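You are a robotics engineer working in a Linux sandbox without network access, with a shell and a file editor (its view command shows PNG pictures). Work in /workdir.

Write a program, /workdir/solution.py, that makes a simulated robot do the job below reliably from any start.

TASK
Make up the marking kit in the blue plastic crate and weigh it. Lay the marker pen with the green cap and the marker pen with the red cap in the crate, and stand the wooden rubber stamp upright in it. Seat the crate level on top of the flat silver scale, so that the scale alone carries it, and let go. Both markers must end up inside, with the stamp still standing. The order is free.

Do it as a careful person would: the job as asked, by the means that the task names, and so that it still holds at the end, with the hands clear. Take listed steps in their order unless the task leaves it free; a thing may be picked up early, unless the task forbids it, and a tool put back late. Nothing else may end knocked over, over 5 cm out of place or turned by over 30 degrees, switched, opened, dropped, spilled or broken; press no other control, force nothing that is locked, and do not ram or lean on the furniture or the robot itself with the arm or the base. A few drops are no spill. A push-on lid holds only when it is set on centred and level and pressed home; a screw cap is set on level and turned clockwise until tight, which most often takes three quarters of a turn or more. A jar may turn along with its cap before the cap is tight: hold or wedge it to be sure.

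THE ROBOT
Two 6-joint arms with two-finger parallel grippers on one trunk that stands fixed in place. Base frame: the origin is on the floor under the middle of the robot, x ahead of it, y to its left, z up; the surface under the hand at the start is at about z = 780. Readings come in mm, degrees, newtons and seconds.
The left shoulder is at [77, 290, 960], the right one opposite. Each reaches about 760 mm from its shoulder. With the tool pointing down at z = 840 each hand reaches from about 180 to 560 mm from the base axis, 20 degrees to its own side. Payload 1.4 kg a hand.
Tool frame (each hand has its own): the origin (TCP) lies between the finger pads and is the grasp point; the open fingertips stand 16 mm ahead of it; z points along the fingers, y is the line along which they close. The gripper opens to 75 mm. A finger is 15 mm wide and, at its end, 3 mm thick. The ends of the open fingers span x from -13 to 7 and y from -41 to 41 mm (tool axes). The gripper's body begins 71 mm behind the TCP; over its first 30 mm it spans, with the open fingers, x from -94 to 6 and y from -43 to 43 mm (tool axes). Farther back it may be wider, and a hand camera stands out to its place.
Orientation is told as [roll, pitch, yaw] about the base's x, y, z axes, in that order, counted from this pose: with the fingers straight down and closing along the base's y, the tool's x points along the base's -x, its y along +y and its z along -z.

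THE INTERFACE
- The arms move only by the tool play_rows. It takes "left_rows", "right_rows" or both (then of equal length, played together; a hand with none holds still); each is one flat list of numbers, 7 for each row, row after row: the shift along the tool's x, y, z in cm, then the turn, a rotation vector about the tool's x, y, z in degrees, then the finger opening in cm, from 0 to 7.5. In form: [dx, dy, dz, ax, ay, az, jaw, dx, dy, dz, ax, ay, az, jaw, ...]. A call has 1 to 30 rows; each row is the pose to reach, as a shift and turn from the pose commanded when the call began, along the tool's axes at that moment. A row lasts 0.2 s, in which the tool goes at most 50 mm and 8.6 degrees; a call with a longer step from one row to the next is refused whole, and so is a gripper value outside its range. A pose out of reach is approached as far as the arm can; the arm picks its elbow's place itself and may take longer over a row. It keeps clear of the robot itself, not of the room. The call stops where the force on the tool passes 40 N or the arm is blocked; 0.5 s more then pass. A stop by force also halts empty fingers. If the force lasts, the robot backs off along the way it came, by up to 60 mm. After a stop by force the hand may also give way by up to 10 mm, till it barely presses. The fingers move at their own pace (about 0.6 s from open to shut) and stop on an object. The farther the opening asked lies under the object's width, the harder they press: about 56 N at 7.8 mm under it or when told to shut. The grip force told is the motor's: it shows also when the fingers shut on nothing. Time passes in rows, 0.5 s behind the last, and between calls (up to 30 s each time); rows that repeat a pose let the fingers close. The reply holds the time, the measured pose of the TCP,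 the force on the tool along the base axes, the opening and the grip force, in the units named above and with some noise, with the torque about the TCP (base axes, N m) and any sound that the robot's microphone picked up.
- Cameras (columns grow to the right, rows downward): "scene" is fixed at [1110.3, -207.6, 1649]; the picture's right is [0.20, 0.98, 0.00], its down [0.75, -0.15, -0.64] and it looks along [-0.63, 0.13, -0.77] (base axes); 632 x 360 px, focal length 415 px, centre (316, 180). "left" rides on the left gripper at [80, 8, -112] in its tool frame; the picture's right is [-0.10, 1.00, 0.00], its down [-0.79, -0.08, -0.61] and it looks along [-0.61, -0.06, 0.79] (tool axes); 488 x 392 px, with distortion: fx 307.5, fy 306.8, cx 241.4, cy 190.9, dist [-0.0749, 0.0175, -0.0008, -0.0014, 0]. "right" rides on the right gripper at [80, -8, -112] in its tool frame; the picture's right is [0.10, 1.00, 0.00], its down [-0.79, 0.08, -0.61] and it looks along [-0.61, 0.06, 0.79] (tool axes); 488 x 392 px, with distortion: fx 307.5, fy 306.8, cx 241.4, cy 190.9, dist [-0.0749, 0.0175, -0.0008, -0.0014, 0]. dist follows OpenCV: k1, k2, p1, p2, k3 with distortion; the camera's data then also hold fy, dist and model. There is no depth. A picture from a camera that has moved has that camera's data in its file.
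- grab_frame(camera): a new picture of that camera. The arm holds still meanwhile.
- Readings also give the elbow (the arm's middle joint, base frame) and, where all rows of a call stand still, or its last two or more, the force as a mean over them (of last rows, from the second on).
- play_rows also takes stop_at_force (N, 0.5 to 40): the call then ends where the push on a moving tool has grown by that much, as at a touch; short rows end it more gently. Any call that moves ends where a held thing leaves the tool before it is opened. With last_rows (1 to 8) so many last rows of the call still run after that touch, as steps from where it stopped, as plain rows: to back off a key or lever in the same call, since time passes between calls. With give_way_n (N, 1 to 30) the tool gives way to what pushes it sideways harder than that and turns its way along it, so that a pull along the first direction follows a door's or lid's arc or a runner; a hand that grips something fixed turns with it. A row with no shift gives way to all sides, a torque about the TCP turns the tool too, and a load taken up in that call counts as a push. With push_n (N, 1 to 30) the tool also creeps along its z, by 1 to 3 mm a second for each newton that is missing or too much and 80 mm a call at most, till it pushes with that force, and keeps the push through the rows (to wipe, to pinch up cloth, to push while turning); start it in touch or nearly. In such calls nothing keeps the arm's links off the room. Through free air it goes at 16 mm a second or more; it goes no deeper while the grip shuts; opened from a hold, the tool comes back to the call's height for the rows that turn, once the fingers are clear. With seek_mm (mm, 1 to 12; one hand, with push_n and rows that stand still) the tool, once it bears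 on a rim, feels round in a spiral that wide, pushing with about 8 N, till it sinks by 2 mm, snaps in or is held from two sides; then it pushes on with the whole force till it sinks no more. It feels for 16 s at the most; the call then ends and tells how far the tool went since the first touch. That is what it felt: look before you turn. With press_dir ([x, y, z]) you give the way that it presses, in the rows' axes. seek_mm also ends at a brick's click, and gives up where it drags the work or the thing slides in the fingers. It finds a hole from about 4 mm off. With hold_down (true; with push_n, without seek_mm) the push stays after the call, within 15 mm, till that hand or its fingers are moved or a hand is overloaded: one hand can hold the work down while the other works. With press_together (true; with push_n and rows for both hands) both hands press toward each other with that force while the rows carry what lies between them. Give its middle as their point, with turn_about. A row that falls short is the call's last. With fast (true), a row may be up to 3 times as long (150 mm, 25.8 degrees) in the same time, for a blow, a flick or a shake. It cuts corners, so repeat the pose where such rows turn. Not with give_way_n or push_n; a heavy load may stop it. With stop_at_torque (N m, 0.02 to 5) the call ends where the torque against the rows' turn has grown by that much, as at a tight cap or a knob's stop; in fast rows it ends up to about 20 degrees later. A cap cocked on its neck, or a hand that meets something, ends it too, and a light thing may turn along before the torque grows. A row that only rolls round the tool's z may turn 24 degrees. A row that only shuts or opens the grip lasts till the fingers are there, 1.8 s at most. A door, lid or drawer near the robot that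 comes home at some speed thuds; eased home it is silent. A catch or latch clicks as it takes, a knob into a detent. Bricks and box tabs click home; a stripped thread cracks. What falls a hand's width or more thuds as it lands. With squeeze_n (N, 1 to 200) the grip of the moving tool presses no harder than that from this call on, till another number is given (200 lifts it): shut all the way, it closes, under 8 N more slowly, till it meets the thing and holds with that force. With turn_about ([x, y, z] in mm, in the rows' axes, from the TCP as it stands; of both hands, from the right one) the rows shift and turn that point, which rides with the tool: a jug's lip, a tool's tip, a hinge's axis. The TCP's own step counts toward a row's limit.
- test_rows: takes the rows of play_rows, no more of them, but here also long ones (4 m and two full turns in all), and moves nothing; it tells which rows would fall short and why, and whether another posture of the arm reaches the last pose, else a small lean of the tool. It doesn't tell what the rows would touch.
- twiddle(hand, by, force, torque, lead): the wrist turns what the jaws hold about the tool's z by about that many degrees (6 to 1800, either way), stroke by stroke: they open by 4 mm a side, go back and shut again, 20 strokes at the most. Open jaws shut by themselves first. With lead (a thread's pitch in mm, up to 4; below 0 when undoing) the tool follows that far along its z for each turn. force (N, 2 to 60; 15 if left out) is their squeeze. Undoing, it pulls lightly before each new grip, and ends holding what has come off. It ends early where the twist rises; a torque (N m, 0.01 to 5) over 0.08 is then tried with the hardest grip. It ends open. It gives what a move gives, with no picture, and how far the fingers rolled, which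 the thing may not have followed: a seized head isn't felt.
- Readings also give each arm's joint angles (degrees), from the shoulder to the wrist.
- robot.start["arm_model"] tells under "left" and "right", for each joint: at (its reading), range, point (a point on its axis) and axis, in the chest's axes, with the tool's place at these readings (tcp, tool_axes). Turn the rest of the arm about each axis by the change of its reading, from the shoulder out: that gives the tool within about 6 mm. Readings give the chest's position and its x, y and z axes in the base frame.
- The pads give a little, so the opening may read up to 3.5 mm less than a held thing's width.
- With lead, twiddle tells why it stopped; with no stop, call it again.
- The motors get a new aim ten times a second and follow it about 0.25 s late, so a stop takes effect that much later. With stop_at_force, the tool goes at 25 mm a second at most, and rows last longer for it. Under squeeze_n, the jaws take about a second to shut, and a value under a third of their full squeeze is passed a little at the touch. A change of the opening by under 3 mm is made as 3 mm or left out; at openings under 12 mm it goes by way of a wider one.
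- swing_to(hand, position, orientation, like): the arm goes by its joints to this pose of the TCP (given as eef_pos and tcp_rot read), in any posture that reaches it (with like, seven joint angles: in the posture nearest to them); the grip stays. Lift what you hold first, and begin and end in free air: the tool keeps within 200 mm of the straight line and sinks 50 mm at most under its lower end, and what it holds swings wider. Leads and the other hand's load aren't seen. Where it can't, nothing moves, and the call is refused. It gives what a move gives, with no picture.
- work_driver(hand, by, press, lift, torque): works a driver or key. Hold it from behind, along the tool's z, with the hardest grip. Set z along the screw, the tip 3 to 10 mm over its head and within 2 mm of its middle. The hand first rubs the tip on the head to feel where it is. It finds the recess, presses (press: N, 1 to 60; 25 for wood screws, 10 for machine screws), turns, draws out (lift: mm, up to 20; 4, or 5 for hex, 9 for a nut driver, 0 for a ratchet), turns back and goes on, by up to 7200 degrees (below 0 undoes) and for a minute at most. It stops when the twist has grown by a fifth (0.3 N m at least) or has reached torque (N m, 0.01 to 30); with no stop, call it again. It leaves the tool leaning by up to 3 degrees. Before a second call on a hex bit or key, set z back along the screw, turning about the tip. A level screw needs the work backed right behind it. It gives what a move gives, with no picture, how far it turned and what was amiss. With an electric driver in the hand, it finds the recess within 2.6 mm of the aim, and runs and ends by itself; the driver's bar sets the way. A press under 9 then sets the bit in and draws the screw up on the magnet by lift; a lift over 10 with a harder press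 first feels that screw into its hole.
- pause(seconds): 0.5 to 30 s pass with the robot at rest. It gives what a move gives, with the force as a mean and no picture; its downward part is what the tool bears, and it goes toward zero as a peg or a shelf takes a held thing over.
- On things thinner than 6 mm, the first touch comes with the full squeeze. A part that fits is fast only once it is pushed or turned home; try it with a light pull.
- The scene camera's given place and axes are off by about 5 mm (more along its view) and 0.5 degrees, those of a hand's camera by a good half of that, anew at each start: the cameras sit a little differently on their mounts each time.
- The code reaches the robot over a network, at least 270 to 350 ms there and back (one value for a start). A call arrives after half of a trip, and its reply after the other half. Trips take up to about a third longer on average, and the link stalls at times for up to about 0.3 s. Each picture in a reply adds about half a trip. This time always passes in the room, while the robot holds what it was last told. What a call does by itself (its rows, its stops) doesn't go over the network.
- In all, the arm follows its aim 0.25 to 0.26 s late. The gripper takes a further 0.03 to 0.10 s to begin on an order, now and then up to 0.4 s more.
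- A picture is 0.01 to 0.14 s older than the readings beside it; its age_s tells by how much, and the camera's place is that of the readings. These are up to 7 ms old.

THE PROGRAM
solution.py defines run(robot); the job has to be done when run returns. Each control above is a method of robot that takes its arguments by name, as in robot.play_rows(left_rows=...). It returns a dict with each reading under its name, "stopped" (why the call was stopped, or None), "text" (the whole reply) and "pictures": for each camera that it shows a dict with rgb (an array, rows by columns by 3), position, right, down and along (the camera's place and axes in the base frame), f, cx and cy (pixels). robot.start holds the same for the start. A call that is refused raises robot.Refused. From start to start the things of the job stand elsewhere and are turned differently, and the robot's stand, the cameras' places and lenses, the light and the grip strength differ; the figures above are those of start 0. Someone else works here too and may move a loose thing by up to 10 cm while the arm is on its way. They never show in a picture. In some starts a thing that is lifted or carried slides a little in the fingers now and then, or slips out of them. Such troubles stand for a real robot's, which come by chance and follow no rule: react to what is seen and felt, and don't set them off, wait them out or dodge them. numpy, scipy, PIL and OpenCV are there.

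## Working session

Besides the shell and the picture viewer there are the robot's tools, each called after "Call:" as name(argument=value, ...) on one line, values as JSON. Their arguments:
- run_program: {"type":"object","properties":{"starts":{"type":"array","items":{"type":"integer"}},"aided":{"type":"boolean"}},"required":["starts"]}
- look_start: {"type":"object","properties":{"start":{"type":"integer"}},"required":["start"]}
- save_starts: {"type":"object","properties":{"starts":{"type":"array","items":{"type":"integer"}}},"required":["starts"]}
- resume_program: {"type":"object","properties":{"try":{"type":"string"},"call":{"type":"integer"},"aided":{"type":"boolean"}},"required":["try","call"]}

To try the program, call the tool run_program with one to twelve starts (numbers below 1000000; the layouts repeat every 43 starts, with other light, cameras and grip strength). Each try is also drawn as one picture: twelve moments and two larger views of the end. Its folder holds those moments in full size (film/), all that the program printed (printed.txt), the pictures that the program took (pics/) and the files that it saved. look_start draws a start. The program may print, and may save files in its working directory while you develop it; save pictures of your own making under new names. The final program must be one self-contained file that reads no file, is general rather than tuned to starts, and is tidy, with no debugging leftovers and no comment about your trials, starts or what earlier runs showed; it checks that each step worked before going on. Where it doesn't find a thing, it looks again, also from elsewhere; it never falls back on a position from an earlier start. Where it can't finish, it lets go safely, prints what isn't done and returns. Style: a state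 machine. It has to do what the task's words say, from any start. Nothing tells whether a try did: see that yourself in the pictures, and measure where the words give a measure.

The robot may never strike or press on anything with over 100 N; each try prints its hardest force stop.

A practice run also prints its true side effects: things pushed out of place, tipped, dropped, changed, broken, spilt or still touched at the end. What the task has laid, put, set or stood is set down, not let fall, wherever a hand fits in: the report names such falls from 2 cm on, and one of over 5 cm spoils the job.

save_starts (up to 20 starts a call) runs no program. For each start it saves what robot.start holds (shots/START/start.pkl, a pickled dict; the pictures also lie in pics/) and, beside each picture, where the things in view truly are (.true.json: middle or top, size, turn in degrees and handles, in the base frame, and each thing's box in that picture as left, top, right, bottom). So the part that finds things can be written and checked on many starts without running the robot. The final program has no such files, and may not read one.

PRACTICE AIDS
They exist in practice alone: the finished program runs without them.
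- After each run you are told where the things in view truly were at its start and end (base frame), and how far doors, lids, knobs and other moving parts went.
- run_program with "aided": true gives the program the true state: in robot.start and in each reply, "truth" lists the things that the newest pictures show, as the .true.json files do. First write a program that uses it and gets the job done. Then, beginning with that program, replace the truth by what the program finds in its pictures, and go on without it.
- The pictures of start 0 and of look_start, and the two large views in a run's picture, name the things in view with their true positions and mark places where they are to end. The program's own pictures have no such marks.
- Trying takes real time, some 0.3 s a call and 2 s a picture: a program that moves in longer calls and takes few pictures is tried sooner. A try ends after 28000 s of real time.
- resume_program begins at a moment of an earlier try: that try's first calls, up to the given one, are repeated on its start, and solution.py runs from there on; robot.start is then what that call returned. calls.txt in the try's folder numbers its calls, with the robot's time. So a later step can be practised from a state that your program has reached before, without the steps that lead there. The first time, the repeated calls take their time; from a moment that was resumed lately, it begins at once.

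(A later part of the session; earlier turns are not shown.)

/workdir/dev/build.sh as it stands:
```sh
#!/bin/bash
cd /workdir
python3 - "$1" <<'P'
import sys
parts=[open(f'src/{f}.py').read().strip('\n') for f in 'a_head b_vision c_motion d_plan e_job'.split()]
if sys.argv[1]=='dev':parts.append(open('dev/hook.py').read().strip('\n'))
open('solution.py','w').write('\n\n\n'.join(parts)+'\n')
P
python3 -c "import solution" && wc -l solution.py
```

```bash
cd /workdir; cat src/e_job.py
```

```text
# ---------------------------------------------------------------- the job

ROBOT_PLATE = Box(Pose(np.array([60.0, 0.0, 865.0])), np.array([110.0, 440.0, 30.0]))
PARKED = {side: Pose(*forward(side, rad([40 * sign, -25, 105, 75, 90, 0]))[:2]) for side, sign in SIDES.items()}
LOOKOUT = {side: Pose(*forward(side, rad([-28 * sign, -20, 88, 80, 90, 0]))[:2]) for side, sign in SIDES.items()}
SCALE_SIDE = np.array([620.0, -270.0, TABLE])
YAWS = rad(np.arange(0, 360, 15))
CRATE_SPOTS = grid(np.arange(-140, 61, 20), np.arange(-100, 101, 20), [CRATE_FLOOR], YAWS)
BEST_SPOTS = {'green': (0, -55), 'red': (-100, -15), 'stamp': (-10, 55)}
EASY, FAIR, FAR = 6.0, 13.0, 635.0
MOST_TRIES, MOST_RELAYS, MOST_GRIPS, MOST_TOWS, MOST_SETBACKS, MOST_STEPS = 16, 4, 7, 10, 18, 300


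def backed(tool, distance):
    return tool @ Pose(-distance * UP)


def kept_above(tool, floor, side, jaw):
    """A tool pose, raised by as much as its fingertips would reach below a floor."""
    tips = hand_balls(side, jaw)[:4]
    return tool.shifted(max(floor - min(tool.to_base(tips[:, :3])[:, 2] - tips[:, 3]), 0) * UP)


@dataclass
class Sighting:
    pose: Pose = None
    score: float = 0.0
    inside: bool = False


@dataclass
class Move:
    thing: Thing
    side: str
    grasp: Choice
    into_crate: bool
    cost: float


def best_sighting(sightings):
    return max((seen for seen in sightings if seen.score > 0.25), key=lambda seen: seen.score, default=Sighting())


class Job:
    """The state machine: each state is a method that returns the next state."""

    def __init__(self, robot):
        self.robot = robot
        self.arms = {side: Arm(robot, side) for side in SIDES}
        self.things = [Pen('green'), Pen('red'), Stamp('stamp')]
        self.stand = self.scale = self.goal = None
        self.parcels = []
        self.near_edge, self.left_edge = np.inf, -np.inf
        self.arm = self.thing = self.move = self.hold = self.landing = None
        self.to_scale = self.checked = False
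        self.setbacks = self.crate_grips = self.tows = 0

    def run(self):
        state = self.begin
        for _ in range(MOST_STEPS):
            try:
                state = state()
            except (Setback, self.robot.Refused) as trouble:
                print(f'Setback in {state.__name__}: {trouble}')
                self.setbacks += 1
                state = self.recover if self.setbacks < MOST_SETBACKS else self.finish
            if state is None:
                return
        self.finish()

    # ---- what is known

    @property
    def crate(self):
        return crate_pose(self.stand, self.scale)

    @property
    def seated(self):
        return (self.stand is not None and self.scale is not None and abs(self.stand[3]) < rad(3)
                and support_margin(self.scale, self.stand[:2]) > 45
                and crate_gap(self.stand[None], self.parcels)[0] > 4)

    @property
    def waiting(self):
        return [thing for thing in self.things if (thing.fell or not thing.packed) and thing.tries < MOST_TRIES]

    def over_crate(self, place, margin=-CRATE_WALL):
        return bool((np.abs(self.crate.to_local(place)[:2]) < CRATE_HALF + margin).all())

    def floor_at(self, place, inside):
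        if inside:
            return self.crate.to_base([*self.crate.to_local(place)[:2], CRATE_FLOOR])[2]
        return TABLE + SCALE_HEIGHT * (self.scale is not None and support_margin(self.scale, place[:2]) > 0)

    def floor_under(self, thing):
        return self.floor_at(thing.pose.p, thing.in_crate is not None)

    def fixtures(self):
        """The robot's plate, the scale, the parcels, and the part of the bench that is not known to be clear."""
        boxes = [ROBOT_PLATE] + self.parcels
        if self.scale is not None:
            boxes.append(Box.standing(self.scale, SCALE_HALF, SCALE_HEIGHT))
        if np.isfinite(self.left_edge):
            boxes += [Box.standing(Pose.flat(760, self.left_edge + beyond + 200, TABLE), [250, 200], height)
                      for beyond, height in ((75, 105), (200, 230))]
        return boxes

    def obstacles(self, without=None, with_crate=True):
        walls = crate_walls(self.crate) if with_crate and self.stand is not None else []
        return self.fixtures() + walls + [t.box() for t in self.things if t.pose is not None and t is not without]

    def side_for(self, place):
        return 'left' if place[1] > np.clip(self.stand[1], -60, 60) else 'right'

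    # ---- looking

    def overview(self):
        """A picture of the scene camera, with what the arms cover marked as unseen."""
        view = View(self.robot.grab_frame(camera='scene')['pictures']['scene'])
        for side, arm in self.arms.items():
            view.hide(*body_balls(side, arm.joints, arm.width, arm.load))
        return view

    def find_crate(self, view, held_lean=None):
        """Bring the crate's stand up to date. Returns how far it lies from the one known before."""
        stand = fit_crate(view, self.scale, held_lean or 0.0, self.stand)
        if stand is not None and held_lean is None and (lean := resting_lean(stand, self.scale)):
            stand = fit_crate(view, self.scale, lean, stand)
        if stand is None:
            raise Setback('the crate is not in sight')
        change = np.inf if self.stand is None else np.linalg.norm((stand - self.stand)[:3] * [1, 1, 200])
        self.stand = stand
        for thing in self.things:
            if thing.in_crate is not None:
                thing.pose = self.crate @ thing.in_crate
        return change

    def seek_crate(self, view):
        """Find the crate in a picture or, failing that, from both hands held high, which have to agree."""
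        try:
            self.find_crate(view)
        except Setback:
            changes = []
            for side in SIDES:
                self.take_turn(side).reach(LOOKOUT[side], self.obstacles())
                changes.append(self.find_crate(self.arm.look()))
            if changes[-1] > 60:
                raise

    def crate_moved(self):
        """Whether the scene camera shows the crate elsewhere than it was; an arm may hide it."""
        try:
            return self.find_crate(self.overview()) > 15
        except Setback:
            return False

    def find_scale(self, view):
        """Bring the scale and the parcel beside it up to date; if the crate should cover it, it has to show clearly."""
        crate = Box.standing(self.crate, CRATE_HALF, CRATE_HEIGHT)
        covered = self.scale is not None and crate.distance(self.scale.p + 30 * UP) < 70
        middle, reach = (SCALE_SIDE, 270) if self.scale is None else (self.scale.p - [0, 150 * covered, 0], 160)
        scale, score = fit_plate(view, SCALE_HALF, TABLE + SCALE_HEIGHT, middle, reach, crate)
        if score > (0.48 if covered else 0.36):
            self.scale = scale
            beside = scale.p + [100, -250, 0]
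            label, score = fit_plate(view, LABEL_HALF, TABLE + PARCEL_HEIGHT, beside, 150, crate, bright=True)
            if score > 0.3:
                self.parcels = [Box.standing(label, PARCEL_HALF, PARCEL_HEIGHT)]
            elif not self.parcels:
                self.parcels = [Box.standing(Pose.flat(*scale.p[:2] + [100, -210], TABLE), PARCEL_HALF, PARCEL_HEIGHT)]

    def spot(self, thing, view):
        """A thing as a picture shows it, on whatever carries it there."""
        eye, rim = view.pose.p, self.crate.p[2] + CRATE_HEIGHT
        sightings = []
        for pixel in thing.blobs(view):
            place = view.on_plane(pixel, TABLE + 30)[0]
            entry = eye + np.clip((eye[2] - rim) / (eye[2] - place[2]), 0, 1) * (place - eye)
            inside = self.over_crate(place) or self.over_crate(entry)
            if len(sightings) < 4 and (not inside or self.over_crate(place, 50)):
                unscreened = view.screened(crate_walls(self.crate), place)
                sightings.append(Sighting(*thing.fit(unscreened, pixel, self.floor_at(place, inside)), inside))
        return best_sighting(sightings)

    def record(self, thing, seen):
        thing.pose, thing.score = seen.pose or thing.pose, seen.score
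        thing.in_crate = self.crate.inverse() @ seen.pose if thing.sure and seen.inside else None
        if thing.sure and not seen.inside:
            if not thing.fell:
                self.near_edge = min(self.near_edge, seen.pose.p[0])
            if seen.pose.p[0] > 470:
                self.left_edge = max(self.left_edge, thing.balls(seen.pose)[:, 1].max() + (0 if thing.fell else 9))

    def look_at(self, point):
        """A hand camera's picture of a point, or None if no hand can take one."""
        side = self.side_for(point)
        choice = plan_look(side, point, self.obstacles(), crate_walls(self.crate))
        if not np.isfinite(choice.cost):
            return None
        arm = self.take_turn(side)
        arm.reach(choice.tool, self.obstacles())
        return arm.look()

    # ---- moving

    def park(self, arm):
        if np.linalg.norm(arm.pose.p - PARKED[arm.side].p) > 60:
            arm.reach(PARKED[arm.side], self.obstacles())
            arm.settle_at(PARKED[arm.side])

    def take_turn(self, side):
        """Clear the other arm away and give the work to this one."""
        self.park(self.arms[OTHER[side]])
        self.arm = self.arms[side]
        return self.arm

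    def room_for(self, side, thing, into_crate):
        """Where a thing may go: across the crate, or on the bench near the arm and in line with it."""
        if into_crate:
            spots = np.column_stack([self.crate.to_base(CRATE_SPOTS[:, :3]), CRATE_SPOTS[:, 3] + self.stand[2]])
            off = np.linalg.norm(CRATE_SPOTS[:, :2] - BEST_SPOTS[thing.name], axis=-1)
            return Room(spots, (off / 90) ** 2 + np.cos(CRATE_SPOTS[:, 3]) ** 2 / 2, thing.landings)
        across = self.stand[1] + SIDES[side] * np.arange(240, 421, 30)
        spots = grid(max(self.near_edge + 50, 400) + np.arange(0, 121, 30), across, [TABLE], YAWS)
        x, y = (spots[:, :2] - shoulder(side)[:2]).T
        costs = ((np.hypot(x, y) - 380) / 110) ** 2 + np.sin(spots[:, 3] - np.arctan2(y, x)) ** 2
        return Room(spots, costs, thing.landings + thing.rests)

    def best_move(self, thing):
        """The easiest way to move a thing: straight into the crate, or first to a handier place."""
        def transfer(side, what, into_crate):
            grasp, landing = plan_transfer(side, what, self.room_for(side, thing, into_crate), self.obstacles(thing))
            return Move(thing, side, grasp, into_crate, grasp.cost), landing

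        near, moves = self.side_for(thing.pose.p), []
        for side in (near, OTHER[near]):
            moves.append(transfer(side, thing, True)[0])
            if moves[-1].cost < EASY:
                return moves[-1]
        if thing.relays < MOST_RELAYS:
            relay, landing = transfer(near, thing, False)
            if np.isfinite(relay.cost):
                moved = copy.copy(thing)
                moved.pose = landing.thing
                relay.cost = 2 + 0.8 * relay.cost + min(transfer(near, moved, True)[0].cost, 20)
                moves.append(relay)
        return min(moves, key=lambda move: move.cost)

    def close_in(self, arm, thing, tool):
        """Near a tool pose by stages, keeping it true to the thing as the hand's camera sees it.

        Returns the corrected pose, or None if the thing is not where it was planned for.
        """
        planned, score, floor = thing.pose, 0.0, self.floor_under(thing)
        for distance in (thing.hover - 38, 17):
            seen = self.spot(thing, arm.look())
            if seen.pose is None:
                thing.score = 0
                return None
            change = seen.pose @ planned.inverse()
            now = Pose(seen.pose.p, turn('z', wrap(change.yaw, np.pi if thing.upright else 2 * np.pi)) @ planned.R)
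            elsewhere = (change.R[2, 2] < 0.95 or np.linalg.norm(now.p - thing.pose.p) > 45
                         or now.angle_to(thing.pose) > rad(20))
            if seen.score > score - 0.12:
                tool, planned, score = now @ planned.inverse() @ tool, now, seen.score
            if elsewhere or inverse(arm.side, tool.p, tool.R)[1] < -rad(2):
                self.record(thing, seen)
                return None
            goal = kept_above(tool, floor, arm.side, thing.loose)
            arm.nudge(backed(goal, distance), 12)
        thing.pose = planned
        return goal

    def take_hold(self, arm, tool, grasp, loose):
        """Go down to a tool pose and grip without pressing; a slanted hand goes the last bit with narrowed fingers."""
        last_bit = abs(tool.R[2, 1]) * (arm.jaw - loose) / 2
        arm.nudge(tool.shifted((last_bit - (1 if grasp.on_floor else 5)) * UP), 6)
        if grasp.on_floor:
            arm.feel_down()
        if last_bit > 2:
            arm.ease()
            arm.set_jaw(loose, squeeze_n=grasp.squeeze)
            arm.shift(-(last_bit + 6) * UP, 5)
        arm.ease()
        arm.set_jaw(0.0, squeeze_n=grasp.squeeze)

    def plan_push(self, thing):
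        """The way to rake a thing to a handier place, as (side, tool pose, push), or None."""
        near = self.side_for(thing.pose.p)
        for side in (near, OTHER[near]):
            choice, push = plan_rake(side, near, thing, self.floor_under(thing), self.obstacles(thing), self.near_edge)
            if push is not None:
                return side, choice.tool, push
        return None

    # ---- states: getting to know the bench

    def begin(self):
        self.seek_crate(self.overview())
        if not astray(self.stand):
            self.near_edge, self.left_edge = self.stand[0] - 170, self.stand[1] + 230
        return self.survey

    def survey(self):
        for arm in self.arms.values():
            self.park(arm)
        view = self.overview()
        self.seek_crate(view)
        self.find_scale(view)
        for thing in self.things:
            if thing.in_crate is None:
                seen = self.spot(thing, view)
                moved = (thing.sure and seen.score > thing.sure_score
                         and np.linalg.norm(thing.middle(seen.pose) - thing.middle(thing.pose)) > 35)
                if moved or seen.score > thing.score:
                    self.record(thing, seen)
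        return self.choose

    def search(self):
        """Look for the thing with the hand cameras: where it seemed to be, then round the crate and in it."""
        thing = self.thing
        first = -1 if thing.name == 'green' else 1
        beside = [(x, sign * y, 0) for sign in (first, -first) for x, y in ((-150, 260), (50, 260), (-60, 400))]
        points = list(self.crate.to_base(beside[:3] + [(-70, 0, 0), (80, 0, 0)] + beside[3:] + [(-270, 0, 0)]))
        for point in ([thing.pose.p] if thing.pose is not None else []) + points:
            view = self.look_at(point)
            seen = self.spot(thing, view) if view else Sighting()
            if seen.score > thing.sure_score:
                self.record(thing, seen)
                return self.choose
        thing.tries += 5
        raise Setback(f'{thing.title} is not to be found')

    def search_scale(self):
        for point in self.crate.to_base([(0, -320, 0), (-100, -380, 0), (80, -380, 0)]):
            view = self.look_at(point)
            if view:
                self.find_scale(view)
            if self.scale is not None:
                return self.choose
        raise Setback('the scale is not to be found')

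    def choose(self):
        """Decide what comes next: a search, a thing to move, or the crate."""
        if self.scale is None:
            return self.search_scale
        if astray(self.stand) and self.tows < MOST_TOWS and not self.to_scale:
            return self.tow_crate
        waiting = self.waiting
        for self.thing in waiting:
            if not self.thing.sure:
                return self.search
        if not waiting:
            if self.seated or self.crate_grips >= MOST_GRIPS:
                return self.finish if self.checked else self.check_kit
            self.to_scale, self.goal = True, seat_for_crate(self.scale, self.parcels, self.stand[2])
            return self.grip_crate
        loads = [(self.side_for(thing.pose.p), thing) for thing in waiting]
        if overreach(self.stand, loads) > 35 and self.crate_grips < 3 and not self.to_scale:
            self.goal = stand_within_reach(self.stand, loads, self.fixtures(), self.near_edge)
            if overreach(self.goal, loads) < overreach(self.stand, loads) - 20:
                return self.grip_crate
        return self.choose_thing

    def choose_thing(self):
        """Take the first thing that is fairly easy to move, or else the easiest; rake one that is hard to get."""
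        self.checked = False
        moves = []
        for thing in self.waiting:
            moves.append(self.best_move(thing))
            if moves[-1].cost < FAIR:
                break
        move = self.move = min(moves, key=lambda move: move.cost)
        thing = self.thing = move.thing
        if not np.isfinite(move.cost):
            return self.rake
        far = np.linalg.norm((thing.pose.p - shoulder(move.side))[:2]) > FAR
        slanted = abs(move.grasp.tool.R[2, 1]) > 0.2
        hard = thing.misses >= 2 or (far and slanted and thing.tries < MOST_TRIES / 2)
        return self.rake if hard and self.plan_push(thing) else self.pick

    # ---- states: the markers and the stamp

    def rake(self):
        """Push a thing to a handier place with the shut fingers."""
        thing, plan = self.thing, self.plan_push(self.thing)
        thing.tries, thing.misses = thing.tries + (1 if plan else 6), 0
        if plan is None:
            thing.score = 0
            raise Setback(f'{thing.title} is out of reach')
        side, tool, push = plan
        arm = self.take_turn(side)
        arm.set_jaw(0.0, squeeze_n=20)
        arm.reach(tool.shifted(45 * UP), self.obstacles())
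        arm.nudge(tool, 8)
        if thing.in_crate is None:
            arm.feel_down()
            arm.shift(-9 * UP)
        thing.pose, thing.score = thing.pose.shifted(0.7 * push), 0
        arm.move(arm.aim.shifted(push), 6)
        arm.shift(55 * UP - 10 * unit(push), 20)
        thing.in_crate = None
        return self.survey

    def pick(self):
        thing, grasp = self.thing, self.move.grasp
        thing.tries += 1
        arm = self.take_turn(self.move.side)
        arm.set_jaw(thing.jaw)
        arm.reach(backed(grasp.tool, thing.hover), self.obstacles())
        tool = self.close_in(arm, thing, grasp.tool)
        if tool is None:
            thing.misses += 0.5
            return self.choose
        self.take_hold(arm, tool, grasp, thing.loose)
        if not thing.fits(arm.width):
            thing.misses += 1
            raise Setback(f'the fingers did not get {thing.title} ({arm.width:.0f} mm)')
        self.hold = grasp.hold
        arm.load = thing.balls(self.hold)
        thing.pose = thing.in_crate = None
        thing.score = 0
        arm.shift(10 * UP - 45 * arm.pose.R[:, 2])
        return self.carry

    def carry(self):
        """Bring the held thing over its place, with a last look at the crate before the hand goes in."""
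        arm, thing, into_crate = self.arm, self.thing, self.move.into_crate
        room = self.room_for(arm.side, thing, into_crate)
        self.landing = plan_set_down(arm.side, thing, self.hold, room, self.obstacles())
        if not np.isfinite(self.landing.cost):
            raise Setback(f'there is no room to set down {thing.title}')
        way = arm.way_to(self.landing.tool.shifted(40 * UP), self.obstacles())
        outside = [i for i, pose in enumerate(way) if into_crate and pose.p[2] > TABLE + CRATE_HEIGHT + 60]
        if outside:
            arm.follow(way[:outside[-1] + 1])
            way = way[outside[-1] + 1:]
            if self.crate_moved():
                return self.carry
        arm.follow(way)
        if not thing.fits(arm.width):
            raise Setback(f'{thing.title} has slipped')
        return self.set_down

    def set_down(self):
        arm, thing, tool = self.arm, self.thing, self.landing.tool
        arm.nudge(tool.shifted(14 * UP), 10)
        arm.nudge(tool.shifted(-5 * UP), 4)
        arm.load, thing.pose, thing.fell = NO_LOAD, self.landing.thing, False
        thing.relays += not self.move.into_crate
        arm.ease()
        arm.set_jaw(thing.jaw - 8)
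        arm.shift(thing.retreat(tool.R))
        self.record(thing, self.spot(thing, arm.look()))
        if not thing.upright:
            thing.score = 0
        return self.survey

    # ---- states: the crate

    def tow_crate(self):
        """Hook the shut fingers over the rim in a corner of the crate, and draw it one stroke nearer."""
        self.tows += 1
        side, hook, stroke = plan_tow(self.stand, self.scale, self.obstacles(with_crate=False))
        if side is None:
            self.tows = MOST_TOWS
            raise Setback('no corner of the crate is within reach')
        arm = self.take_turn(side)
        arm.set_jaw(0.0, squeeze_n=20)
        arm.reach(hook.tool.shifted(wall_retreat(hook.tool.R)), self.obstacles())
        arm.nudge(hook.tool.shifted(15 * UP), 10)
        arm.nudge(hook.tool, 5)
        arm.feel_down()
        arm.move(arm.aim.shifted(stroke - 8 * UP), 6)
        arm.shift(wall_retreat(arm.pose.R) * [0.2, 0.2, 1])
        return self.survey

    def grip_crate(self):
        """Pinch the crate's right wall."""
        self.crate_grips += 1
        self.checked = False
        grips = {side: plan_crate_grip(side, self.stand, self.goal, self.scale, self.fixtures()) for side in SIDES}
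        side = 'right' if grips['right'].cost < grips['left'].cost + 20 else 'left'
        if not np.isfinite(grips[side].cost):
            raise Setback('the crate is out of reach')
        arm, tool = self.take_turn(side), self.crate @ grips[side].tool
        arm.set_jaw(WIDE_OPEN)
        arm.reach(tool.shifted(wall_retreat(tool.R) + 10 * self.crate.R[:, 1]), self.obstacles())
        if self.crate_moved():
            return self.survey
        for share in (0.7, 0.25, 0):
            arm.nudge(tool.shifted(share * wall_retreat(tool.R)), 8)
        arm.set_jaw(0.0, squeeze_n=200)
        if not 5 < arm.width < 18:
            raise Setback(f'the fingers did not get the wall of the crate ({arm.width:.0f} mm)')
        self.crate_moved()
        self.hold = self.crate.inverse() @ arm.pose
        return self.raise_crate if self.to_scale else self.draw_crate

    def haul(self, stand, step):
        """Change the hand's aim by what the held crate lacks of a stand, and see where that has brought it."""
        arm, (_, _, yaw, lean) = self.arm, self.stand
        grip = crate_pose([*stand[:2], yaw, stand[3]], self.scale).to_base(self.hold.p)
        lack = grip - [*self.crate.to_base(self.hold.p)[:2], arm.pose.p[2]]
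        twist = np.clip(0.7 * (stand[2] - yaw), -rad(4), rad(4)) * (arm.aim.angle_to(arm.pose) < rad(10))
        spin = turn('z', yaw + twist) @ turn('x', lean - stand[3]) @ turn('z', -yaw)
        arm.move(Pose(arm.aim.p + lack, spin @ arm.aim.R), step)
        if not 5 < arm.width < 18:
            raise Setback('the crate has slipped')
        self.stand[3] = stand[3]
        self.find_crate(self.overview(), stand[3])
        return grip[2] - arm.pose.p[2]

    def raise_crate(self):
        """Tip the crate up till its right side is well above the scale."""
        for _ in range(4):
            if self.haul(drawn_stand(self.stand, self.goal, 0), 5) < 5:
                return self.draw_crate
        raise Setback('the crate does not come up')

    def draw_crate(self):
        for _ in range(9):
            way = np.linalg.norm((self.goal - self.stand)[:2])
            if way < 13:
                break
            stand = drawn_stand(self.stand, self.goal, min(0.8 + way / 400, 75 / way))
            stand[2:] = self.goal[2], stand[3] * self.to_scale
            self.haul(stand, 8)
        return self.lower_crate

    def lower_crate(self):
        arm = self.arm
        for lean in rad([6, 3, 0, 0]) if self.to_scale else []:
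            lack = self.haul(np.append((self.stand + 0.7 * (self.goal - self.stand))[:3], lean), 3)
            if (lack > -4 and not lean) or arm.pose.p[2] > arm.aim.p[2] + 4:
                break
        arm.ease()
        arm.set_jaw(WIDE_OPEN)
        arm.shift(wall_retreat(arm.pose.R))
        return self.survey

    # ---- states: the end

    def check_kit(self):
        """See that each thing is still in the seated crate as it should be."""
        views = []
        for thing in [thing for thing in reversed(self.things) if thing.packed]:
            seen = best_sighting(self.spot(thing, view) for view in views)
            if seen.score < thing.sure_score + 0.1:
                views.append(self.look_at(thing.pose.p) or self.overview())
                seen = self.spot(thing, views[-1])
            self.record(thing, seen)
        self.checked = True
        return self.survey

    def recover(self):
        """Let go of whatever is held, get the hands clear, and look again."""
        if self.stand is None:
            return self.begin
        if self.arm is not None:
            self.let_go(self.arm)
        return self.survey

    def let_go(self, arm):
        """Lower a held thing till it touches, open the fingers and draw back."""
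        if len(arm.load):
            thing, floor = self.thing, self.floor_at(arm.pose.p, self.over_crate(arm.pose.p))
            thing.pose, thing.fell = Pose.flat(*arm.pose.p[:2], floor), not thing.fits(arm.width)
            if not thing.fell:
                lowest = min(arm.pose.to_base(arm.load[:, :3])[:, 2] - arm.load[:, 3])
                arm.play(arm.aim.line_to(arm.pose.shifted((floor - lowest) * UP), 5), stop_at_force=20)
        arm.load = NO_LOAD
        arm.set_jaw(max(arm.jaw, 60.0))
        if arm.pose.p[2] < TABLE + CRATE_HEIGHT + 25:
            arm.play(arm.aim.line_to(arm.pose.shifted(wall_retreat(arm.pose.R)), 10))

    def finish(self):
        for arm in self.arms.values():
            try:
                if arm is self.arm and arm.jaw == 0:
                    self.let_go(arm)
                self.park(arm)
            except (Setback, self.robot.Refused) as trouble:
                print(f'The {arm.side} arm stays where it is: {trouble}')
        lacking = [f'{thing.title} is not in the crate as it should be' for thing in self.things if not thing.packed]
        lacking += [] if self.seated else ['the crate is not seated on the scale']
        print('Not done: ' + '; '.join(lacking) if lacking else 'Done: the packed crate is seated on the scale.')


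def run(robot):
    Job(robot).run()
```

```bash
cd /workdir; cat src/c_motion.py; cat dev/hook.py; cat dev/s.sh; cat dev/t11.py
```

```text
# ---------------------------------------------------------------- the arms

SIDES, OTHER = {'left': 1, 'right': -1}, {'left': 'right', 'right': 'left'}
FINGERS_DOWN = np.diag([-1.0, 1.0, -1.0])
UPPER_ARM, FOREARM, FOREARM_CRANK = 264.0, float(np.hypot(245, 60)), float(np.arctan2(60, 245))
SHOULDER_OUT, WRIST_LINK, WRIST_TO_TCP = 20.0, 74.0, np.array([44.0, 0.0, 166.3])
LOWEST, HIGHEST = rad([-100, -60, 25, -80, 25, -113]), rad([100, 112, 160, 85, 155, 113])
FINGERTIP, WIDE_OPEN = 16.0, 75.0
OUT_OF_REACH = 'out of reach'
NO_LOAD = np.zeros((0, 4))


def shoulder(side):
    return np.array([60.0, 300.0 * SIDES[side], 960.0])


def tool_axes(yaw, roll, pitch):
    """Fingers down, pitched about their closing line, rolled and then turned."""
    return turn('z', yaw) @ turn('x', roll) @ turn('y', pitch) @ FINGERS_DOWN


def arm_plane(heading):
    """The normal of the plane that the arm works in, and its directions by their angle below the level."""
    out = np.stack([np.cos(heading), np.sin(heading), 0 * heading], -1)
    return np.cross(UP, out), lambda dip: out * np.cos(dip)[..., None] - UP * np.sin(dip)[..., None]


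def forward(side, joints):
    """Tool place, tool axes and balls (middles, radii) round the arm for a stack of joint angles."""
    heading, lean, bend, nod, swivel, spin = np.moveaxis(joints, -1, 0)
    normal, direction = arm_plane(heading)
    dip = lean + bend - np.pi / 2
    elbow = shoulder(side) + SHOULDER_OUT * direction(0 * dip) + UPPER_ARM * direction(lean - np.pi / 2)
    wrist = elbow + FOREARM * direction(dip - FOREARM_CRANK)
    link, under = direction(dip + nod), direction(dip + nod + np.pi / 2)
    z = link * np.sin(swivel)[..., None] + normal * np.cos(swivel)[..., None]
    x = under * np.cos(spin)[..., None] + np.cross(z, under) * np.sin(spin)[..., None]
    axes = np.stack([x, np.cross(z, x), z], -1)
    knuckle = wrist + WRIST_LINK * link
    middles = [knuckle - 65 * under + 5 * link, wrist, elbow]
    middles += [wrist - back * direction(dip) for back in (60, 120, 180)]
    return knuckle + axes @ WRIST_TO_TCP, axes, (np.stack(middles, -2), np.array([40.0, 42, 45, 30, 30, 30]))


def inverse(side, place, axes):
    """Joint angles for a stack of tool poses, and the least angle left to a joint's limit (below 0: out of reach)."""
    x, z = axes[..., 0], axes[..., 2]
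    knuckle = place - axes @ WRIST_TO_TCP - shoulder(side)
    heading = np.arctan2(knuckle[..., 1], knuckle[..., 0])
    normal, direction = arm_plane(heading)
    out = direction(0 * heading)
    dip = np.arctan2(-z[..., 2], (z * out).sum(-1))
    wrist = knuckle - WRIST_LINK * direction(dip) - SHOULDER_OUT * out
    span = np.linalg.norm(wrist, axis=-1)
    fold = np.arccos(np.clip((span ** 2 - UPPER_ARM ** 2 - FOREARM ** 2) / (2 * UPPER_ARM * FOREARM), -1, 1))
    lean = (np.arctan2((wrist * out).sum(-1), wrist[..., 2])
            - np.arctan2(FOREARM * np.sin(fold), UPPER_ARM + FOREARM * np.cos(fold)))
    bend = fold + FOREARM_CRANK
    under = direction(dip + np.pi / 2)
    spin = np.arctan2((x * np.cross(z, under)).sum(-1), (x * under).sum(-1))
    swivel = np.arccos(np.clip((z * normal).sum(-1), -1, 1))
    joints = np.stack([heading, lean, bend, dip - lean - bend + np.pi / 2, swivel, spin], -1)
    stretch = rad(0.6) * (UPPER_ARM + FOREARM - 8 - span)
    return joints, np.minimum(np.minimum(joints - LOWEST, HIGHEST - joints).min(-1), stretch)


def hand_balls(side, jaw):
    """Balls (x, y, z, radius) round the hand in its tool frame; the first four are the fingertips."""
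    finger = [(-6, 1.5, 12, 4), (2, 1.5, 12, 4), (-4, 3, -8, 9), (-8, 7, -30, 13), (-8, 12, -56, 15),
              (-35, 10, -57, 14), (-60, 10, -64, 12), (-85, 8, -66, 12)]
    balls = [(x, sign * (jaw / 2 + y), z, radius) for x, y, z, radius in finger for sign in (1, -1)]
    balls += [(x, y, -84, 19) for x in (-12, -45, -78) for y in (-28, 0, 28)]
    balls += [(-44, 0, -120, 32), (-44, 0, -160, 34)]
    balls += [(20, 0, -118, 10), (50, 0, -115, 10), (82, 8 * SIDES[side], -114, 21)]
    return np.array(balls, float)


def body_balls(side, joints, jaw, load=NO_LOAD):
    """Middles and radii of the balls round the load, the hand and the arm, in that order."""
    place, axes, (middles, radii) = forward(side, joints)
    balls = np.vstack([load, hand_balls(side, jaw)])
    on_tool = place[..., None, :] + balls[:, :3] @ np.swapaxes(axes, -1, -2)
    return np.concatenate([on_tool, middles], -2), np.concatenate([balls[:, 3], radii])


def gaps(middles, radii, boxes):
    """For each ball, its distance from the nearest box."""
    least = np.full(middles.shape[:-1], 200.0)
    for box in boxes:
        least = np.minimum(least, box.distance(middles.reshape(-1, 3)).reshape(least.shape))
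    return least - radii


def plan_way(side, start, goal, boxes, jaw, load=NO_LOAD):
    """Joint angles at the corners of a way that keeps clear of the boxes and the table, or None."""
    shares = np.linspace(0, 1, 11)[1:, None]
    weights = np.array([2.5, 2.5, 2, 1.2, 1, 0.6])

    def clearance(joints):
        middles, radii = body_balls(side, joints, jaw, load)
        return np.minimum(gaps(middles, radii, boxes), middles[..., 2] - radii - TABLE + 10).min(-1)

    def judge(vias):
        ends = np.ones((len(vias), 1, 1))
        corners = np.concatenate([start * ends, vias, goal * ends], 1)
        legs = np.diff(corners, axis=1)
        free = clearance(corners[:, :-1, None] + shares * legs[:, :, None])
        lengths = np.linalg.norm(legs * weights, axis=-1)
        crowding = (np.maximum(45 - free, 0) / 20) ** 3
        return (lengths * (1 + 3 * crowding.mean(-1))).sum(-1) + crowding.max((1, 2)), free.min((1, 2))

    seeds = []
    for first, last in rad(grid([0, 10, 20, 32, 45], [0, 10, 20, 32, 45])):
        a, b = start - first * np.eye(6)[1], goal - last * np.eye(6)[1]
        seeds.append([a, (a + b) / 2, b])
    vias = np.clip(seeds, LOWEST, HIGHEST)
    wanted = min(35.0, clearance(start) - 2, clearance(goal) - 2)
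    random = np.random.default_rng(0)
    for attempt in range(16):
        costs, least = judge(vias)
        order = np.argsort(costs)
        best, free = vias[order[0]], least[order[0]]
        if free >= wanted and (attempt >= 4 or free >= 35):
            break
        noise = random.normal(size=(80, 3, 6)) * (random.random((80, 3, 1)) < 0.6) * 0.3 * 0.88 ** attempt / weights
        vias = np.vstack([best[None], np.clip(vias[order[random.integers(6, size=80)]] + noise, LOWEST, HIGHEST)])
    return np.vstack([start, best, goal]) if free >= min(wanted - 3, 8) else None


class Setback(Exception):
    """A step did not work; the job takes a new look and goes on from there."""


class Arm:
    """One arm. Its soft joints leave the tool's pose some way off the commanded aim."""

    def __init__(self, robot, side):
        self.robot, self.side = robot, side
        self.note(robot.start)
        self.aim = self.pose
        self.jaw = min(self.width, WIDE_OPEN)
        self.load = NO_LOAD

    def note(self, reply):
        axes = Rotation.from_euler('xyz', reply[f'{self.side}_tcp_rot'], degrees=True).as_matrix() @ FINGERS_DOWN
        self.pose = Pose(np.array(reply[f'{self.side}_eef_pos'], float), axes)
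        self.width = max(float(reply[f'{self.side}_gripper_width']), 0.0)
        self.joints = inverse(self.side, self.pose.p, self.pose.R)[0]

    def play(self, aims, **options):
        """Go through aims, given in the base frame. Returns why the arm stopped, or None."""
        for first in range(0, len(aims), 30):
            rows = []
            for aim in aims[first:first + 30]:
                step = self.aim.inverse() @ aim
                rows += [*step.p / 10, *Rotation.from_matrix(step.R).as_rotvec(degrees=True), self.jaw / 10]
            reply = self.robot.play_rows(**{f'{self.side}_rows': [float(v) for v in rows]}, **options)
            self.note(reply)
            if reply['stopped'] or OUT_OF_REACH in reply['text']:
                self.aim = self.pose
                return reply['stopped'] or OUT_OF_REACH
            self.aim = aim
        return None

    def follow(self, aims):
        stopped = aims and self.play(self.aim.line_to(aims[0], 40.0, rad(8)) + aims[1:])
        if stopped and (stopped != OUT_OF_REACH or np.linalg.norm(self.pose.p - aims[-1].p) > 25):
            raise Setback(f'the {self.side} arm was stopped: {stopped}')

    def move(self, aim, step=20.0):
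        self.follow(self.aim.line_to(aim, step))

    def shift(self, by, step=10.0):
        """Move from where the tool is, whatever it was pressing on."""
        self.move(self.pose.shifted(by), step)

    def ease(self):
        """Stop pressing on whatever the tool touches."""
        self.move(self.pose, 8)

    def feel_down(self, steps=3):
        """Sink by small steps till the tool stops following, because it bears on something."""
        for _ in range(steps):
            height = self.pose.p[2]
            self.move(self.aim.shifted(-6 * UP), 4)
            if self.pose.p[2] > height - 3:
                return

    def nudge(self, goal, step=20.0):
        """Change the aim by what the tool lacks of a pose."""
        self.move(Pose(self.aim.p + goal.p - self.pose.p, goal.R @ self.pose.R.T @ self.aim.R), step)

    def set_jaw(self, jaw, **options):
        self.jaw = jaw
        self.play([self.aim] * (4 if jaw == 0 else 2), **options)

    def settle_at(self, pose):
        """Name a nearby pose outright, so that the aim is known exactly again."""
        angles = Rotation.from_matrix(pose.R @ FINGERS_DOWN).as_euler('xyz', degrees=True)
        self.note(self.robot.swing_to(hand=self.side, position=pose.p.tolist(), orientation=angles.tolist()))
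        self.aim = pose

    def way_to(self, goal, boxes):
        """Poses on a way to another pose that is clear of the boxes."""
        joints = inverse(self.side, goal.p, goal.R)[0]
        corners = plan_way(self.side, self.joints, joints, boxes, max(self.width, self.jaw), self.load)
        if corners is None:
            raise Setback(f'there is no free way for the {self.side} arm')
        poses = []
        for a, b in zip(corners, corners[1:]):
            places, axes, _ = forward(self.side, np.linspace(a, b, 41))
            spins = Rotation.from_matrix(np.swapaxes(axes[:-1], 1, 2) @ axes[1:]).magnitude()
            count = int(40 * max(np.linalg.norm(np.diff(places, axis=0), axis=1).max() / 32, spins.max() / rad(7))) + 1
            poses += map(Pose, *forward(self.side, np.linspace(a, b, count + 1)[1:])[:2])
        return poses

    def reach(self, goal, boxes):
        self.follow(self.way_to(goal, boxes))

    def look(self):
        """A picture of the hand's camera, with the hand's own parts marked as unseen."""
        view = View(self.robot.grab_frame(camera=self.side)['pictures'][self.side])
        finger = np.vstack([grid([-9, 8], [-1.5, 5], [17]), grid([-45, 6], [-1.5, 30], [-60])]) + [0, self.width / 2, 0]
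        parts = [finger, finger * [1, -1, 1], grid([-95, 6], [-68, 68], [-59, -110])]
        view.hidden = view.draw([self.pose.to_base(part) for part in parts])
        return view


# ======== dev hook
import time as _time
_T={};_DQ=False
_L=open('log.txt','w')
def _log(*a):
    print(*a,file=_L,flush=True)
def _f(v,n=0):return '['+' '.join('%.*f'%(n,x) for x in np.ravel(v))+']'
def _truth(r):
    for t in r.get('truth') or []:
        k={'plastic crate':'crate','kitchen scale':'scale','rubber stamp':'stamp'}.get(t['name'],t['name'])
        if k=='marker pen':
            c=np.array(t['centre']);known=[n for n in('red','green') if n in _T]
            pens=[u for u in r['truth'] if u['name']=='marker pen']
            if len(known)<2:k='red' if c[1]>0 else 'green'
            elif len(pens)==2:
                o=np.array([u for u in pens if u is not t][0]['centre']);P=_T.get('_p') or {n:np.array(_T[n]['centre']) for n in known}
                d=lambda a,b:np.sqrt(np.linalg.norm(a-b))
                k='red' if d(c,P['red'])+d(o,P['green'])<d(c,P['green'])+d(o,P['red']) else 'green'
            else:
                k=min(known,key=lambda n:np.linalg.norm(c-_T[n]['centre']))
                if _T.get('_held') in known and np.linalg.norm(c-_T[k]['centre'])>15:k=_T['_held']
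        _T[k]=t
    if 'red' in _T and 'green' in _T:_T['_p']={n:np.array(_T[n]['centre']) for n in('red','green')}
class _Robot:
    def __init__(s,r):s.r=r;s.start=r.start;s.Refused=r.Refused;s.n=0;s.last=r.start;s.pics=0;s.t=0;_truth(r.start)
    def __getattr__(s,k):
        def f(**kw):
            r=getattr(s.r,k)(**kw);s.n+=1;s.last=r;s.t=r.get('clock',s.t);_truth(r)
            if k=='grab_frame':s.pics+=1;_log('   #%d pic %s'%(s.n,kw['camera']))
            if r.get('stopped'):_log('   #%d STOPPED'%s.n,r['stopped'])
            for x in r:
                if ' hand' in x:_log('   #%d SHORT'%s.n,x,r[x])
            if 'sound' in r.get('text','') or 'thud' in r.get('text',''):_log('   #%d'%s.n,[l for l in r['text'].split('\n') if 'sound' in l or 'thud' in l])
            return r
        return f
def _wrap_state(name):
    g=getattr(Job,name)
    def f(self):
        _log('%s #%d t=%.0f'%(name,self.robot.n,self.robot.t),self.thing.name if self.thing and name in('pick','search','rake') else '')
        if name=='pick':
            _T['_held']=self.thing.name
            _log('   plan cost %.1f tilt %.0f into=%s tool'%(self.move.cost,np.degrees(np.arccos(min(1,-self.move.grasp.tool.R[2,2]))),self.move.into_crate),_f(self.move.grasp.tool.p),self.move.side[0]+' sq%d roll %d'%(self.move.grasp.squeeze,np.degrees(np.arcsin(self.move.grasp.tool.R[2,1]))))
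        if name=='set_down':_log('   plan cost %.1f tilt %.0f'%(self.landing.cost,np.degrees(np.arccos(min(1,-self.landing.tool.R[2,2])))),'at',_f(self.crate.to_local(self.landing.thing.p)))
        if name=='grip_crate':_log('   goal',_f(self.goal*[1,1,57.3,57.3]))
        try:return g(self)
        except Exception as e:_log('   !!',repr(e));raise
    f.__name__=name;setattr(Job,name,f)
for _n in 'begin survey search search_scale choose choose_thing rake pick carry set_down tow_crate grip_crate raise_crate draw_crate lower_crate check_kit recover finish'.split():_wrap_state(_n)
_spot=Job.spot
def _spot2(self,thing,view):
    s=_spot(self,thing,view);pose,score=s.pose,s.score;t=_T.get(thing.name);o='   spot %s %.2f'%(thing.name,score)
    if pose is not None:
        c=pose.to_base(UP*39*(thing.name=='stamp'))
        o+=' '+_f(pose.p)+' yaw %.0f up %.1f%s'%(np.degrees(pose.yaw),pose.R[2,2],' IN'*s.inside)
        if t:o+=' err '+_f(c[:2]-t['centre'][:2])+' %.0f'%np.degrees(wrap(pose.yaw-rad(t['yaw']),np.pi))
    if t:o+=' | true %s tilt %s'%(_f(t['centre']),t.get('tilt'))
    _log(o);return s
Job.spot=_spot2
_fc=Job.find_crate
def _fc2(self,view,*a):
    c=_fc(self,view,*a);t=_T.get('crate');o='   crate '+_f(self.stand*[1,1,57.3,57.3],1)
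    if t:o+=' err '+_f(self.crate.to_base([0,0,85])-t['centre'])+' %.1f'%np.degrees(wrap(self.stand[2]-rad(t['yaw']),np.pi))+' tilt %s'%t.get('tilt')
    if self.arm is not None and len(self.arm.load) and self.thing.name in _T:
        t=_T[self.thing.name];h=self.hold.p if self.thing.name!='stamp' else self.hold.to_base(UP*39)
        o+='\n   held: model '+_f(h)+' true '+_f(self.arm.pose.to_local(t['centre']))+' tilt %s'%t.get('tilt')
    if a and 'scale' in _T:o+=' scale '+_f(_T['scale']['centre'][:2])+(' stamp %s'%_T['stamp'].get('tilt') if 'stamp' in _T else '')
    _log(o);return c
Job.find_crate=_fc2
def _logged(name,fmt):
    g=globals()[name]
    def f(*a,**k):
        r=g(*a,**k);_log('   '+name,fmt(r,a));return r
    globals()[name]=f
_logged('fit_plate',lambda r,a:_f(r[0].p)+' %.0f %.2f'%(np.degrees(r[0].yaw),r[1])+(' true '+_f(_T['scale']['centre']) if 'scale' in _T and a[1] is SCALE_HALF else ''))
_logged('plan_crate_grip',lambda r,a:'%.1f '%r.cost+_f(r.tool.p)+' tilt %.0f'%np.degrees(np.arccos(-r.tool.R[2,2])))
_logged('plan_tow',lambda r,a:r[0] and '%s %.1f '%(r[0],r[1].cost)+_f(r[1].tool.p)+' tilt %.0f stroke '%np.degrees(np.arccos(-r[1].tool.R[2,2]))+_f(r[2]))
_play=Arm.play
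def _play2(self,poses,*a,**k):
    r=_play(self,poses,*a,**k);g=poses[-1];l=self.robot.last
    _log('   #%d %s n=%d at'%(self.robot.n,self.side[0],len(poses)),_f(self.pose.p),'off',_f(self.pose.p-g.p),_f(Rotation.from_matrix(self.pose.R@g.R.T).as_rotvec(degrees=True)),*(['dq',_f(np.degrees(self.joints-inverse(self.side,g.p,g.R)[0]),1)] if _DQ else []),'F',_f(l[self.side+'_ft_force']),'w %.1f'%self.width)
    return r
Arm.play=_play2
_nudge=Arm.nudge
def _nudge2(self,goal,*a):
    _nudge(self,goal,*a);_log('      nudge miss',_f(self.pose.p-goal.p,1))
Arm.nudge=_nudge2
def run(robot):
    job=Job(_Robot(robot));job.run()
    print('calls',job.robot.n,'pics',job.robot.pics,'clock',job.robot.t,'setbacks',job.setbacks)
#!/bin/bash
# short summary of logs: dev/s.sh runs/009*
for d in "$@"; do echo "== $d"; grep -E "^[a-z]|!!|STOPPED|SHORT|plan cost|thud|sound" $d/log.txt | grep -vE "^(choose|survey|begin|carry|draw_crate|lower_crate|raise_crate)" | sed -E 's/ t=[0-9]+//; s/^ +//; s/plan cost/c/; s/into=True tool//; s/into=False tool/RELAY/' | tr '\n' ';' | cut -c1-1500; echo; done
exec(open('dev/sim.py').read().split("if __name__")[0])
for dx,dy,dyaw in((0,0,0),(12,0,0),(12,-8,-8),(-10,5,5),(20,0,0)):
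    L=layout(31);L[3]=L[3]+[dx,dy,dyaw];t=time.time();print(dx,dy,dyaw,dry(mkjob(*L)),'%.0fs'%(time.time()-t),flush=True)
```

```bash
cd /workdir; dev/build.sh dev; cat runs/028_start35/printed.txt; cat runs/028_start31/printed.txt; cat runs/028_start30/printed.txt;  cat runs/028_start32/printed.txt; ls runs/028_start30
```

```text
1816 solution.py
Setback in lower_crate: the right arm was stopped: out of reach
Done: the packed crate is seated on the scale.
Setback in rake: the red marker is out of reach
Setback in rake: the red marker is out of reach
Setback in rake: the red marker is out of reach
Not done: the red marker is not in the crate as it should be
Done: the packed crate is seated on the scale.
Done: the packed crate is seated on the scale.
calls.txt
film
film.png
pics
printed.txt
solution.py
```

Call:
run_program(starts=[31,74,35,30,32], aided=true)

```text
start 31: the program ran to its end; ended at 476 s after 209 calls; force stops 0; side effects: none; picture: runs/030_start31/film.png
truly, at the start (base frame, mm): marker pen middle [414.0, -276.0, 789.0], turned -111.0 degrees; route crate top [740.0, -66.0, 792.0], turned -180.0 degrees; marker pen middle [792.0, 249.0, 789.0], turned 143.0 degrees; rubber stamp middle [525.0, 228.0, 819.0], turned -147.0 degrees; plastic crate middle [740.0, -66.0, 865.0], turned -180.0 degrees; kitchen scale middle [707.0, -361.0, 789.0], turned -180.0 degrees
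truly, at the end (base frame, mm): marker pen middle [659.0, -266.0, 818.0], turned -130.0 degrees; route crate top [689.0, -333.0, 810.0], turned 180.0 degrees; marker pen middle [570.0, -351.0, 818.0], turned 89.0 degrees; rubber stamp middle [626.0, -269.0, 849.0], turned 49.0 degrees; plastic crate middle [689.0, -333.0, 883.0], turned 180.0 degrees; kitchen scale middle [707.0, -361.0, 789.0], turned -180.0 degrees
truly, parts that move: kitchen scale tare button slides from 0 (shut) to 2 (open) mm: -0 at the start, -0 to 2 on the way, 2 at the end; print key slides from 0 (shut) to 3 (open) mm: -0 at the start, -0 to -0 on the way, -0 at the end; printer lid turns from 0 (shut) to 105 (open) degrees: -0 at the start, -0 to -0 on the way, -0 at the end
Setback in pick: the fingers did not get the red marker (0 mm)
Done: the packed crate is seated on the scale.
calls 209 pics 55 clock 475.9 setbacks 1

start 74: the program ran to its end; ended at 541 s after 251 calls; force stops 0; side effects: none; picture: runs/030_start74/film.png
truly, at the start (base frame, mm): marker pen middle [414.0, -276.0, 789.0], turned -111.0 degrees; route crate top [740.0, -66.0, 792.0], turned -180.0 degrees; marker pen middle [792.0, 249.0, 789.0], turned 143.0 degrees; rubber stamp middle [525.0, 228.0, 819.0], turned -147.0 degrees; plastic crate middle [740.0, -66.0, 865.0], turned -180.0 degrees; kitchen scale middle [707.0, -361.0, 789.0], turned -180.0 degrees
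truly, at the end (base frame, mm): marker pen middle [692.0, -252.0, 818.0], turned -161.0 degrees; route crate top [677.0, -333.0, 810.0], turned 178.0 degrees; marker pen middle [553.0, -376.0, 818.0], turned 86.0 degrees; rubber stamp middle [699.0, -215.0, 849.0], turned 178.0 degrees; plastic crate middle [677.0, -333.0, 883.0], turned 178.0 degrees; kitchen scale middle [707.0, -361.0, 789.0], turned -180.0 degrees
truly, parts that move: kitchen scale tare button slides from 0 (shut) to 2 (open) mm: -0 at the start, -0 to -0 on the way, -0 at the end; print key slides from 0 (shut) to 3 (open) mm: -0 at the start, -0 to -0 on the way, -0 at the end; printer lid turns from 0 (shut) to 105 (open) degrees: -0 at the start, -0 to -0 on the way, -0 at the end
Setback in pick: the left arm was stopped: stopped in row 3 (left hand): the held thing left the tool; the commanded pose is now the measured one
Setback in pick: the left arm was stopped: stopped in row 6 (left hand): the held thing left the tool; the commanded pose is now the measured one
Done: the packed crate is seated on the scale.
calls 251 pics 65 clock 540.1 setbacks 2

start 35: the program ran to its end; ended at 449 s after 202 calls; force stops 0; side effects: none; picture: runs/030_start35/film.png
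truly, at the start (base frame, mm): marker pen middle [406.0, -339.0, 789.0], turned 34.0 degrees; route crate top [725.0, -83.0, 792.0], turned 178.0 degrees; marker pen middle [748.0, 194.0, 789.0], turned 34.0 degrees; rubber stamp middle [534.0, 125.0, 819.0], turned 49.0 degrees; plastic crate middle [725.0, -83.0, 865.0], turned 178.0 degrees; kitchen scale middle [747.0, -408.0, 789.0], turned -85.0 degrees
truly, at the end (base frame, mm): marker pen middle [705.0, -385.0, 819.0], turned -60.0 degrees; route crate top [717.0, -378.0, 810.0], turned 179.0 degrees; marker pen middle [599.0, -278.0, 818.0], turned -155.0 degrees; rubber stamp middle [632.0, -403.0, 849.0], turned 62.0 degrees; plastic crate middle [717.0, -378.0, 883.0], turned 179.0 degrees; kitchen scale middle [747.0, -408.0, 789.0], turned -86.0 degrees
truly, parts that move: kitchen scale tare button slides from 0 (shut) to 2 (open) mm: -0 at the start, -0 to 2 on the way, 2 at the end; print key slides from 0 (shut) to 3 (open) mm: -0 at the start, -0 to -0 on the way, -0 at the end
Done: the packed crate is seated on the scale.
calls 202 pics 55 clock 448.1 setbacks 0

start 30: the program ran to its end; ended at 332 s after 174 calls; force stops 0; side effects: none; picture: runs/030_start30/film.png
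truly, at the start (base frame, mm): marker pen middle [342.0, -416.0, 789.0], turned 116.0 degrees; route crate top [568.0, -100.0, 792.0], turned 0.0 degrees; marker pen middle [621.0, 137.0, 789.0], turned 62.0 degrees; rubber stamp middle [460.0, 109.0, 819.0], turned -130.0 degrees; plastic crate middle [568.0, -100.0, 865.0], turned 0.0 degrees; kitchen scale middle [642.0, -390.0, 789.0], turned 99.0 degrees
truly, at the end (base frame, mm): marker pen middle [602.0, -299.0, 818.0], turned -136.0 degrees; route crate top [631.0, -381.0, 810.0], turned 0.0 degrees; marker pen middle [559.0, -298.0, 818.0], turned -137.0 degrees; rubber stamp middle [537.0, -430.0, 849.0], turned 89.0 degrees; plastic crate middle [631.0, -381.0, 883.0], turned 0.0 degrees; kitchen scale middle [642.0, -390.0, 789.0], turned 99.0 degrees
truly, parts that move: kitchen scale tare button slides from 0 (shut) to 2 (open) mm: -0 at the start, -0 to -0 on the way, -0 at the end
Done: the packed crate is seated on the scale.
calls 174 pics 49 clock 331.9 setbacks 0

start 32: the program ran to its end; ended at 296 s after 144 calls; force stops 0; side effects: none; picture: runs/030_start32/film.png
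truly, at the start (base frame, mm): marker pen middle [381.0, -358.0, 789.0], turned -58.0 degrees; route crate top [660.0, -31.0, 792.0], turned -4.0 degrees; marker pen middle [675.0, 251.0, 789.0], turned -105.0 degrees; rubber stamp middle [404.0, 222.0, 819.0], turned -43.0 degrees; plastic crate middle [660.0, -31.0, 865.0], turned -4.0 degrees; kitchen scale middle [683.0, -354.0, 789.0], turned 101.0 degrees
truly, at the end (base frame, mm): marker pen middle [682.0, -375.0, 818.0], turned 137.0 degrees; route crate top [675.0, -339.0, 810.0], turned -2.0 degrees; marker pen middle [572.0, -337.0, 820.0], turned 57.0 degrees; rubber stamp middle [733.0, -303.0, 849.0], turned 12.0 degrees; plastic crate middle [675.0, -339.0, 883.0], turned -2.0 degrees; kitchen scale middle [683.0, -354.0, 789.0], turned 101.0 degrees
truly, parts that move: kitchen scale tare button slides from 0 (shut) to 2 (open) mm: -0 at the start, -0 to -0 on the way, -0 at the end
Done: the packed crate is seated on the scale.
calls 144 pics 39 clock 294.9 setbacks 0
```

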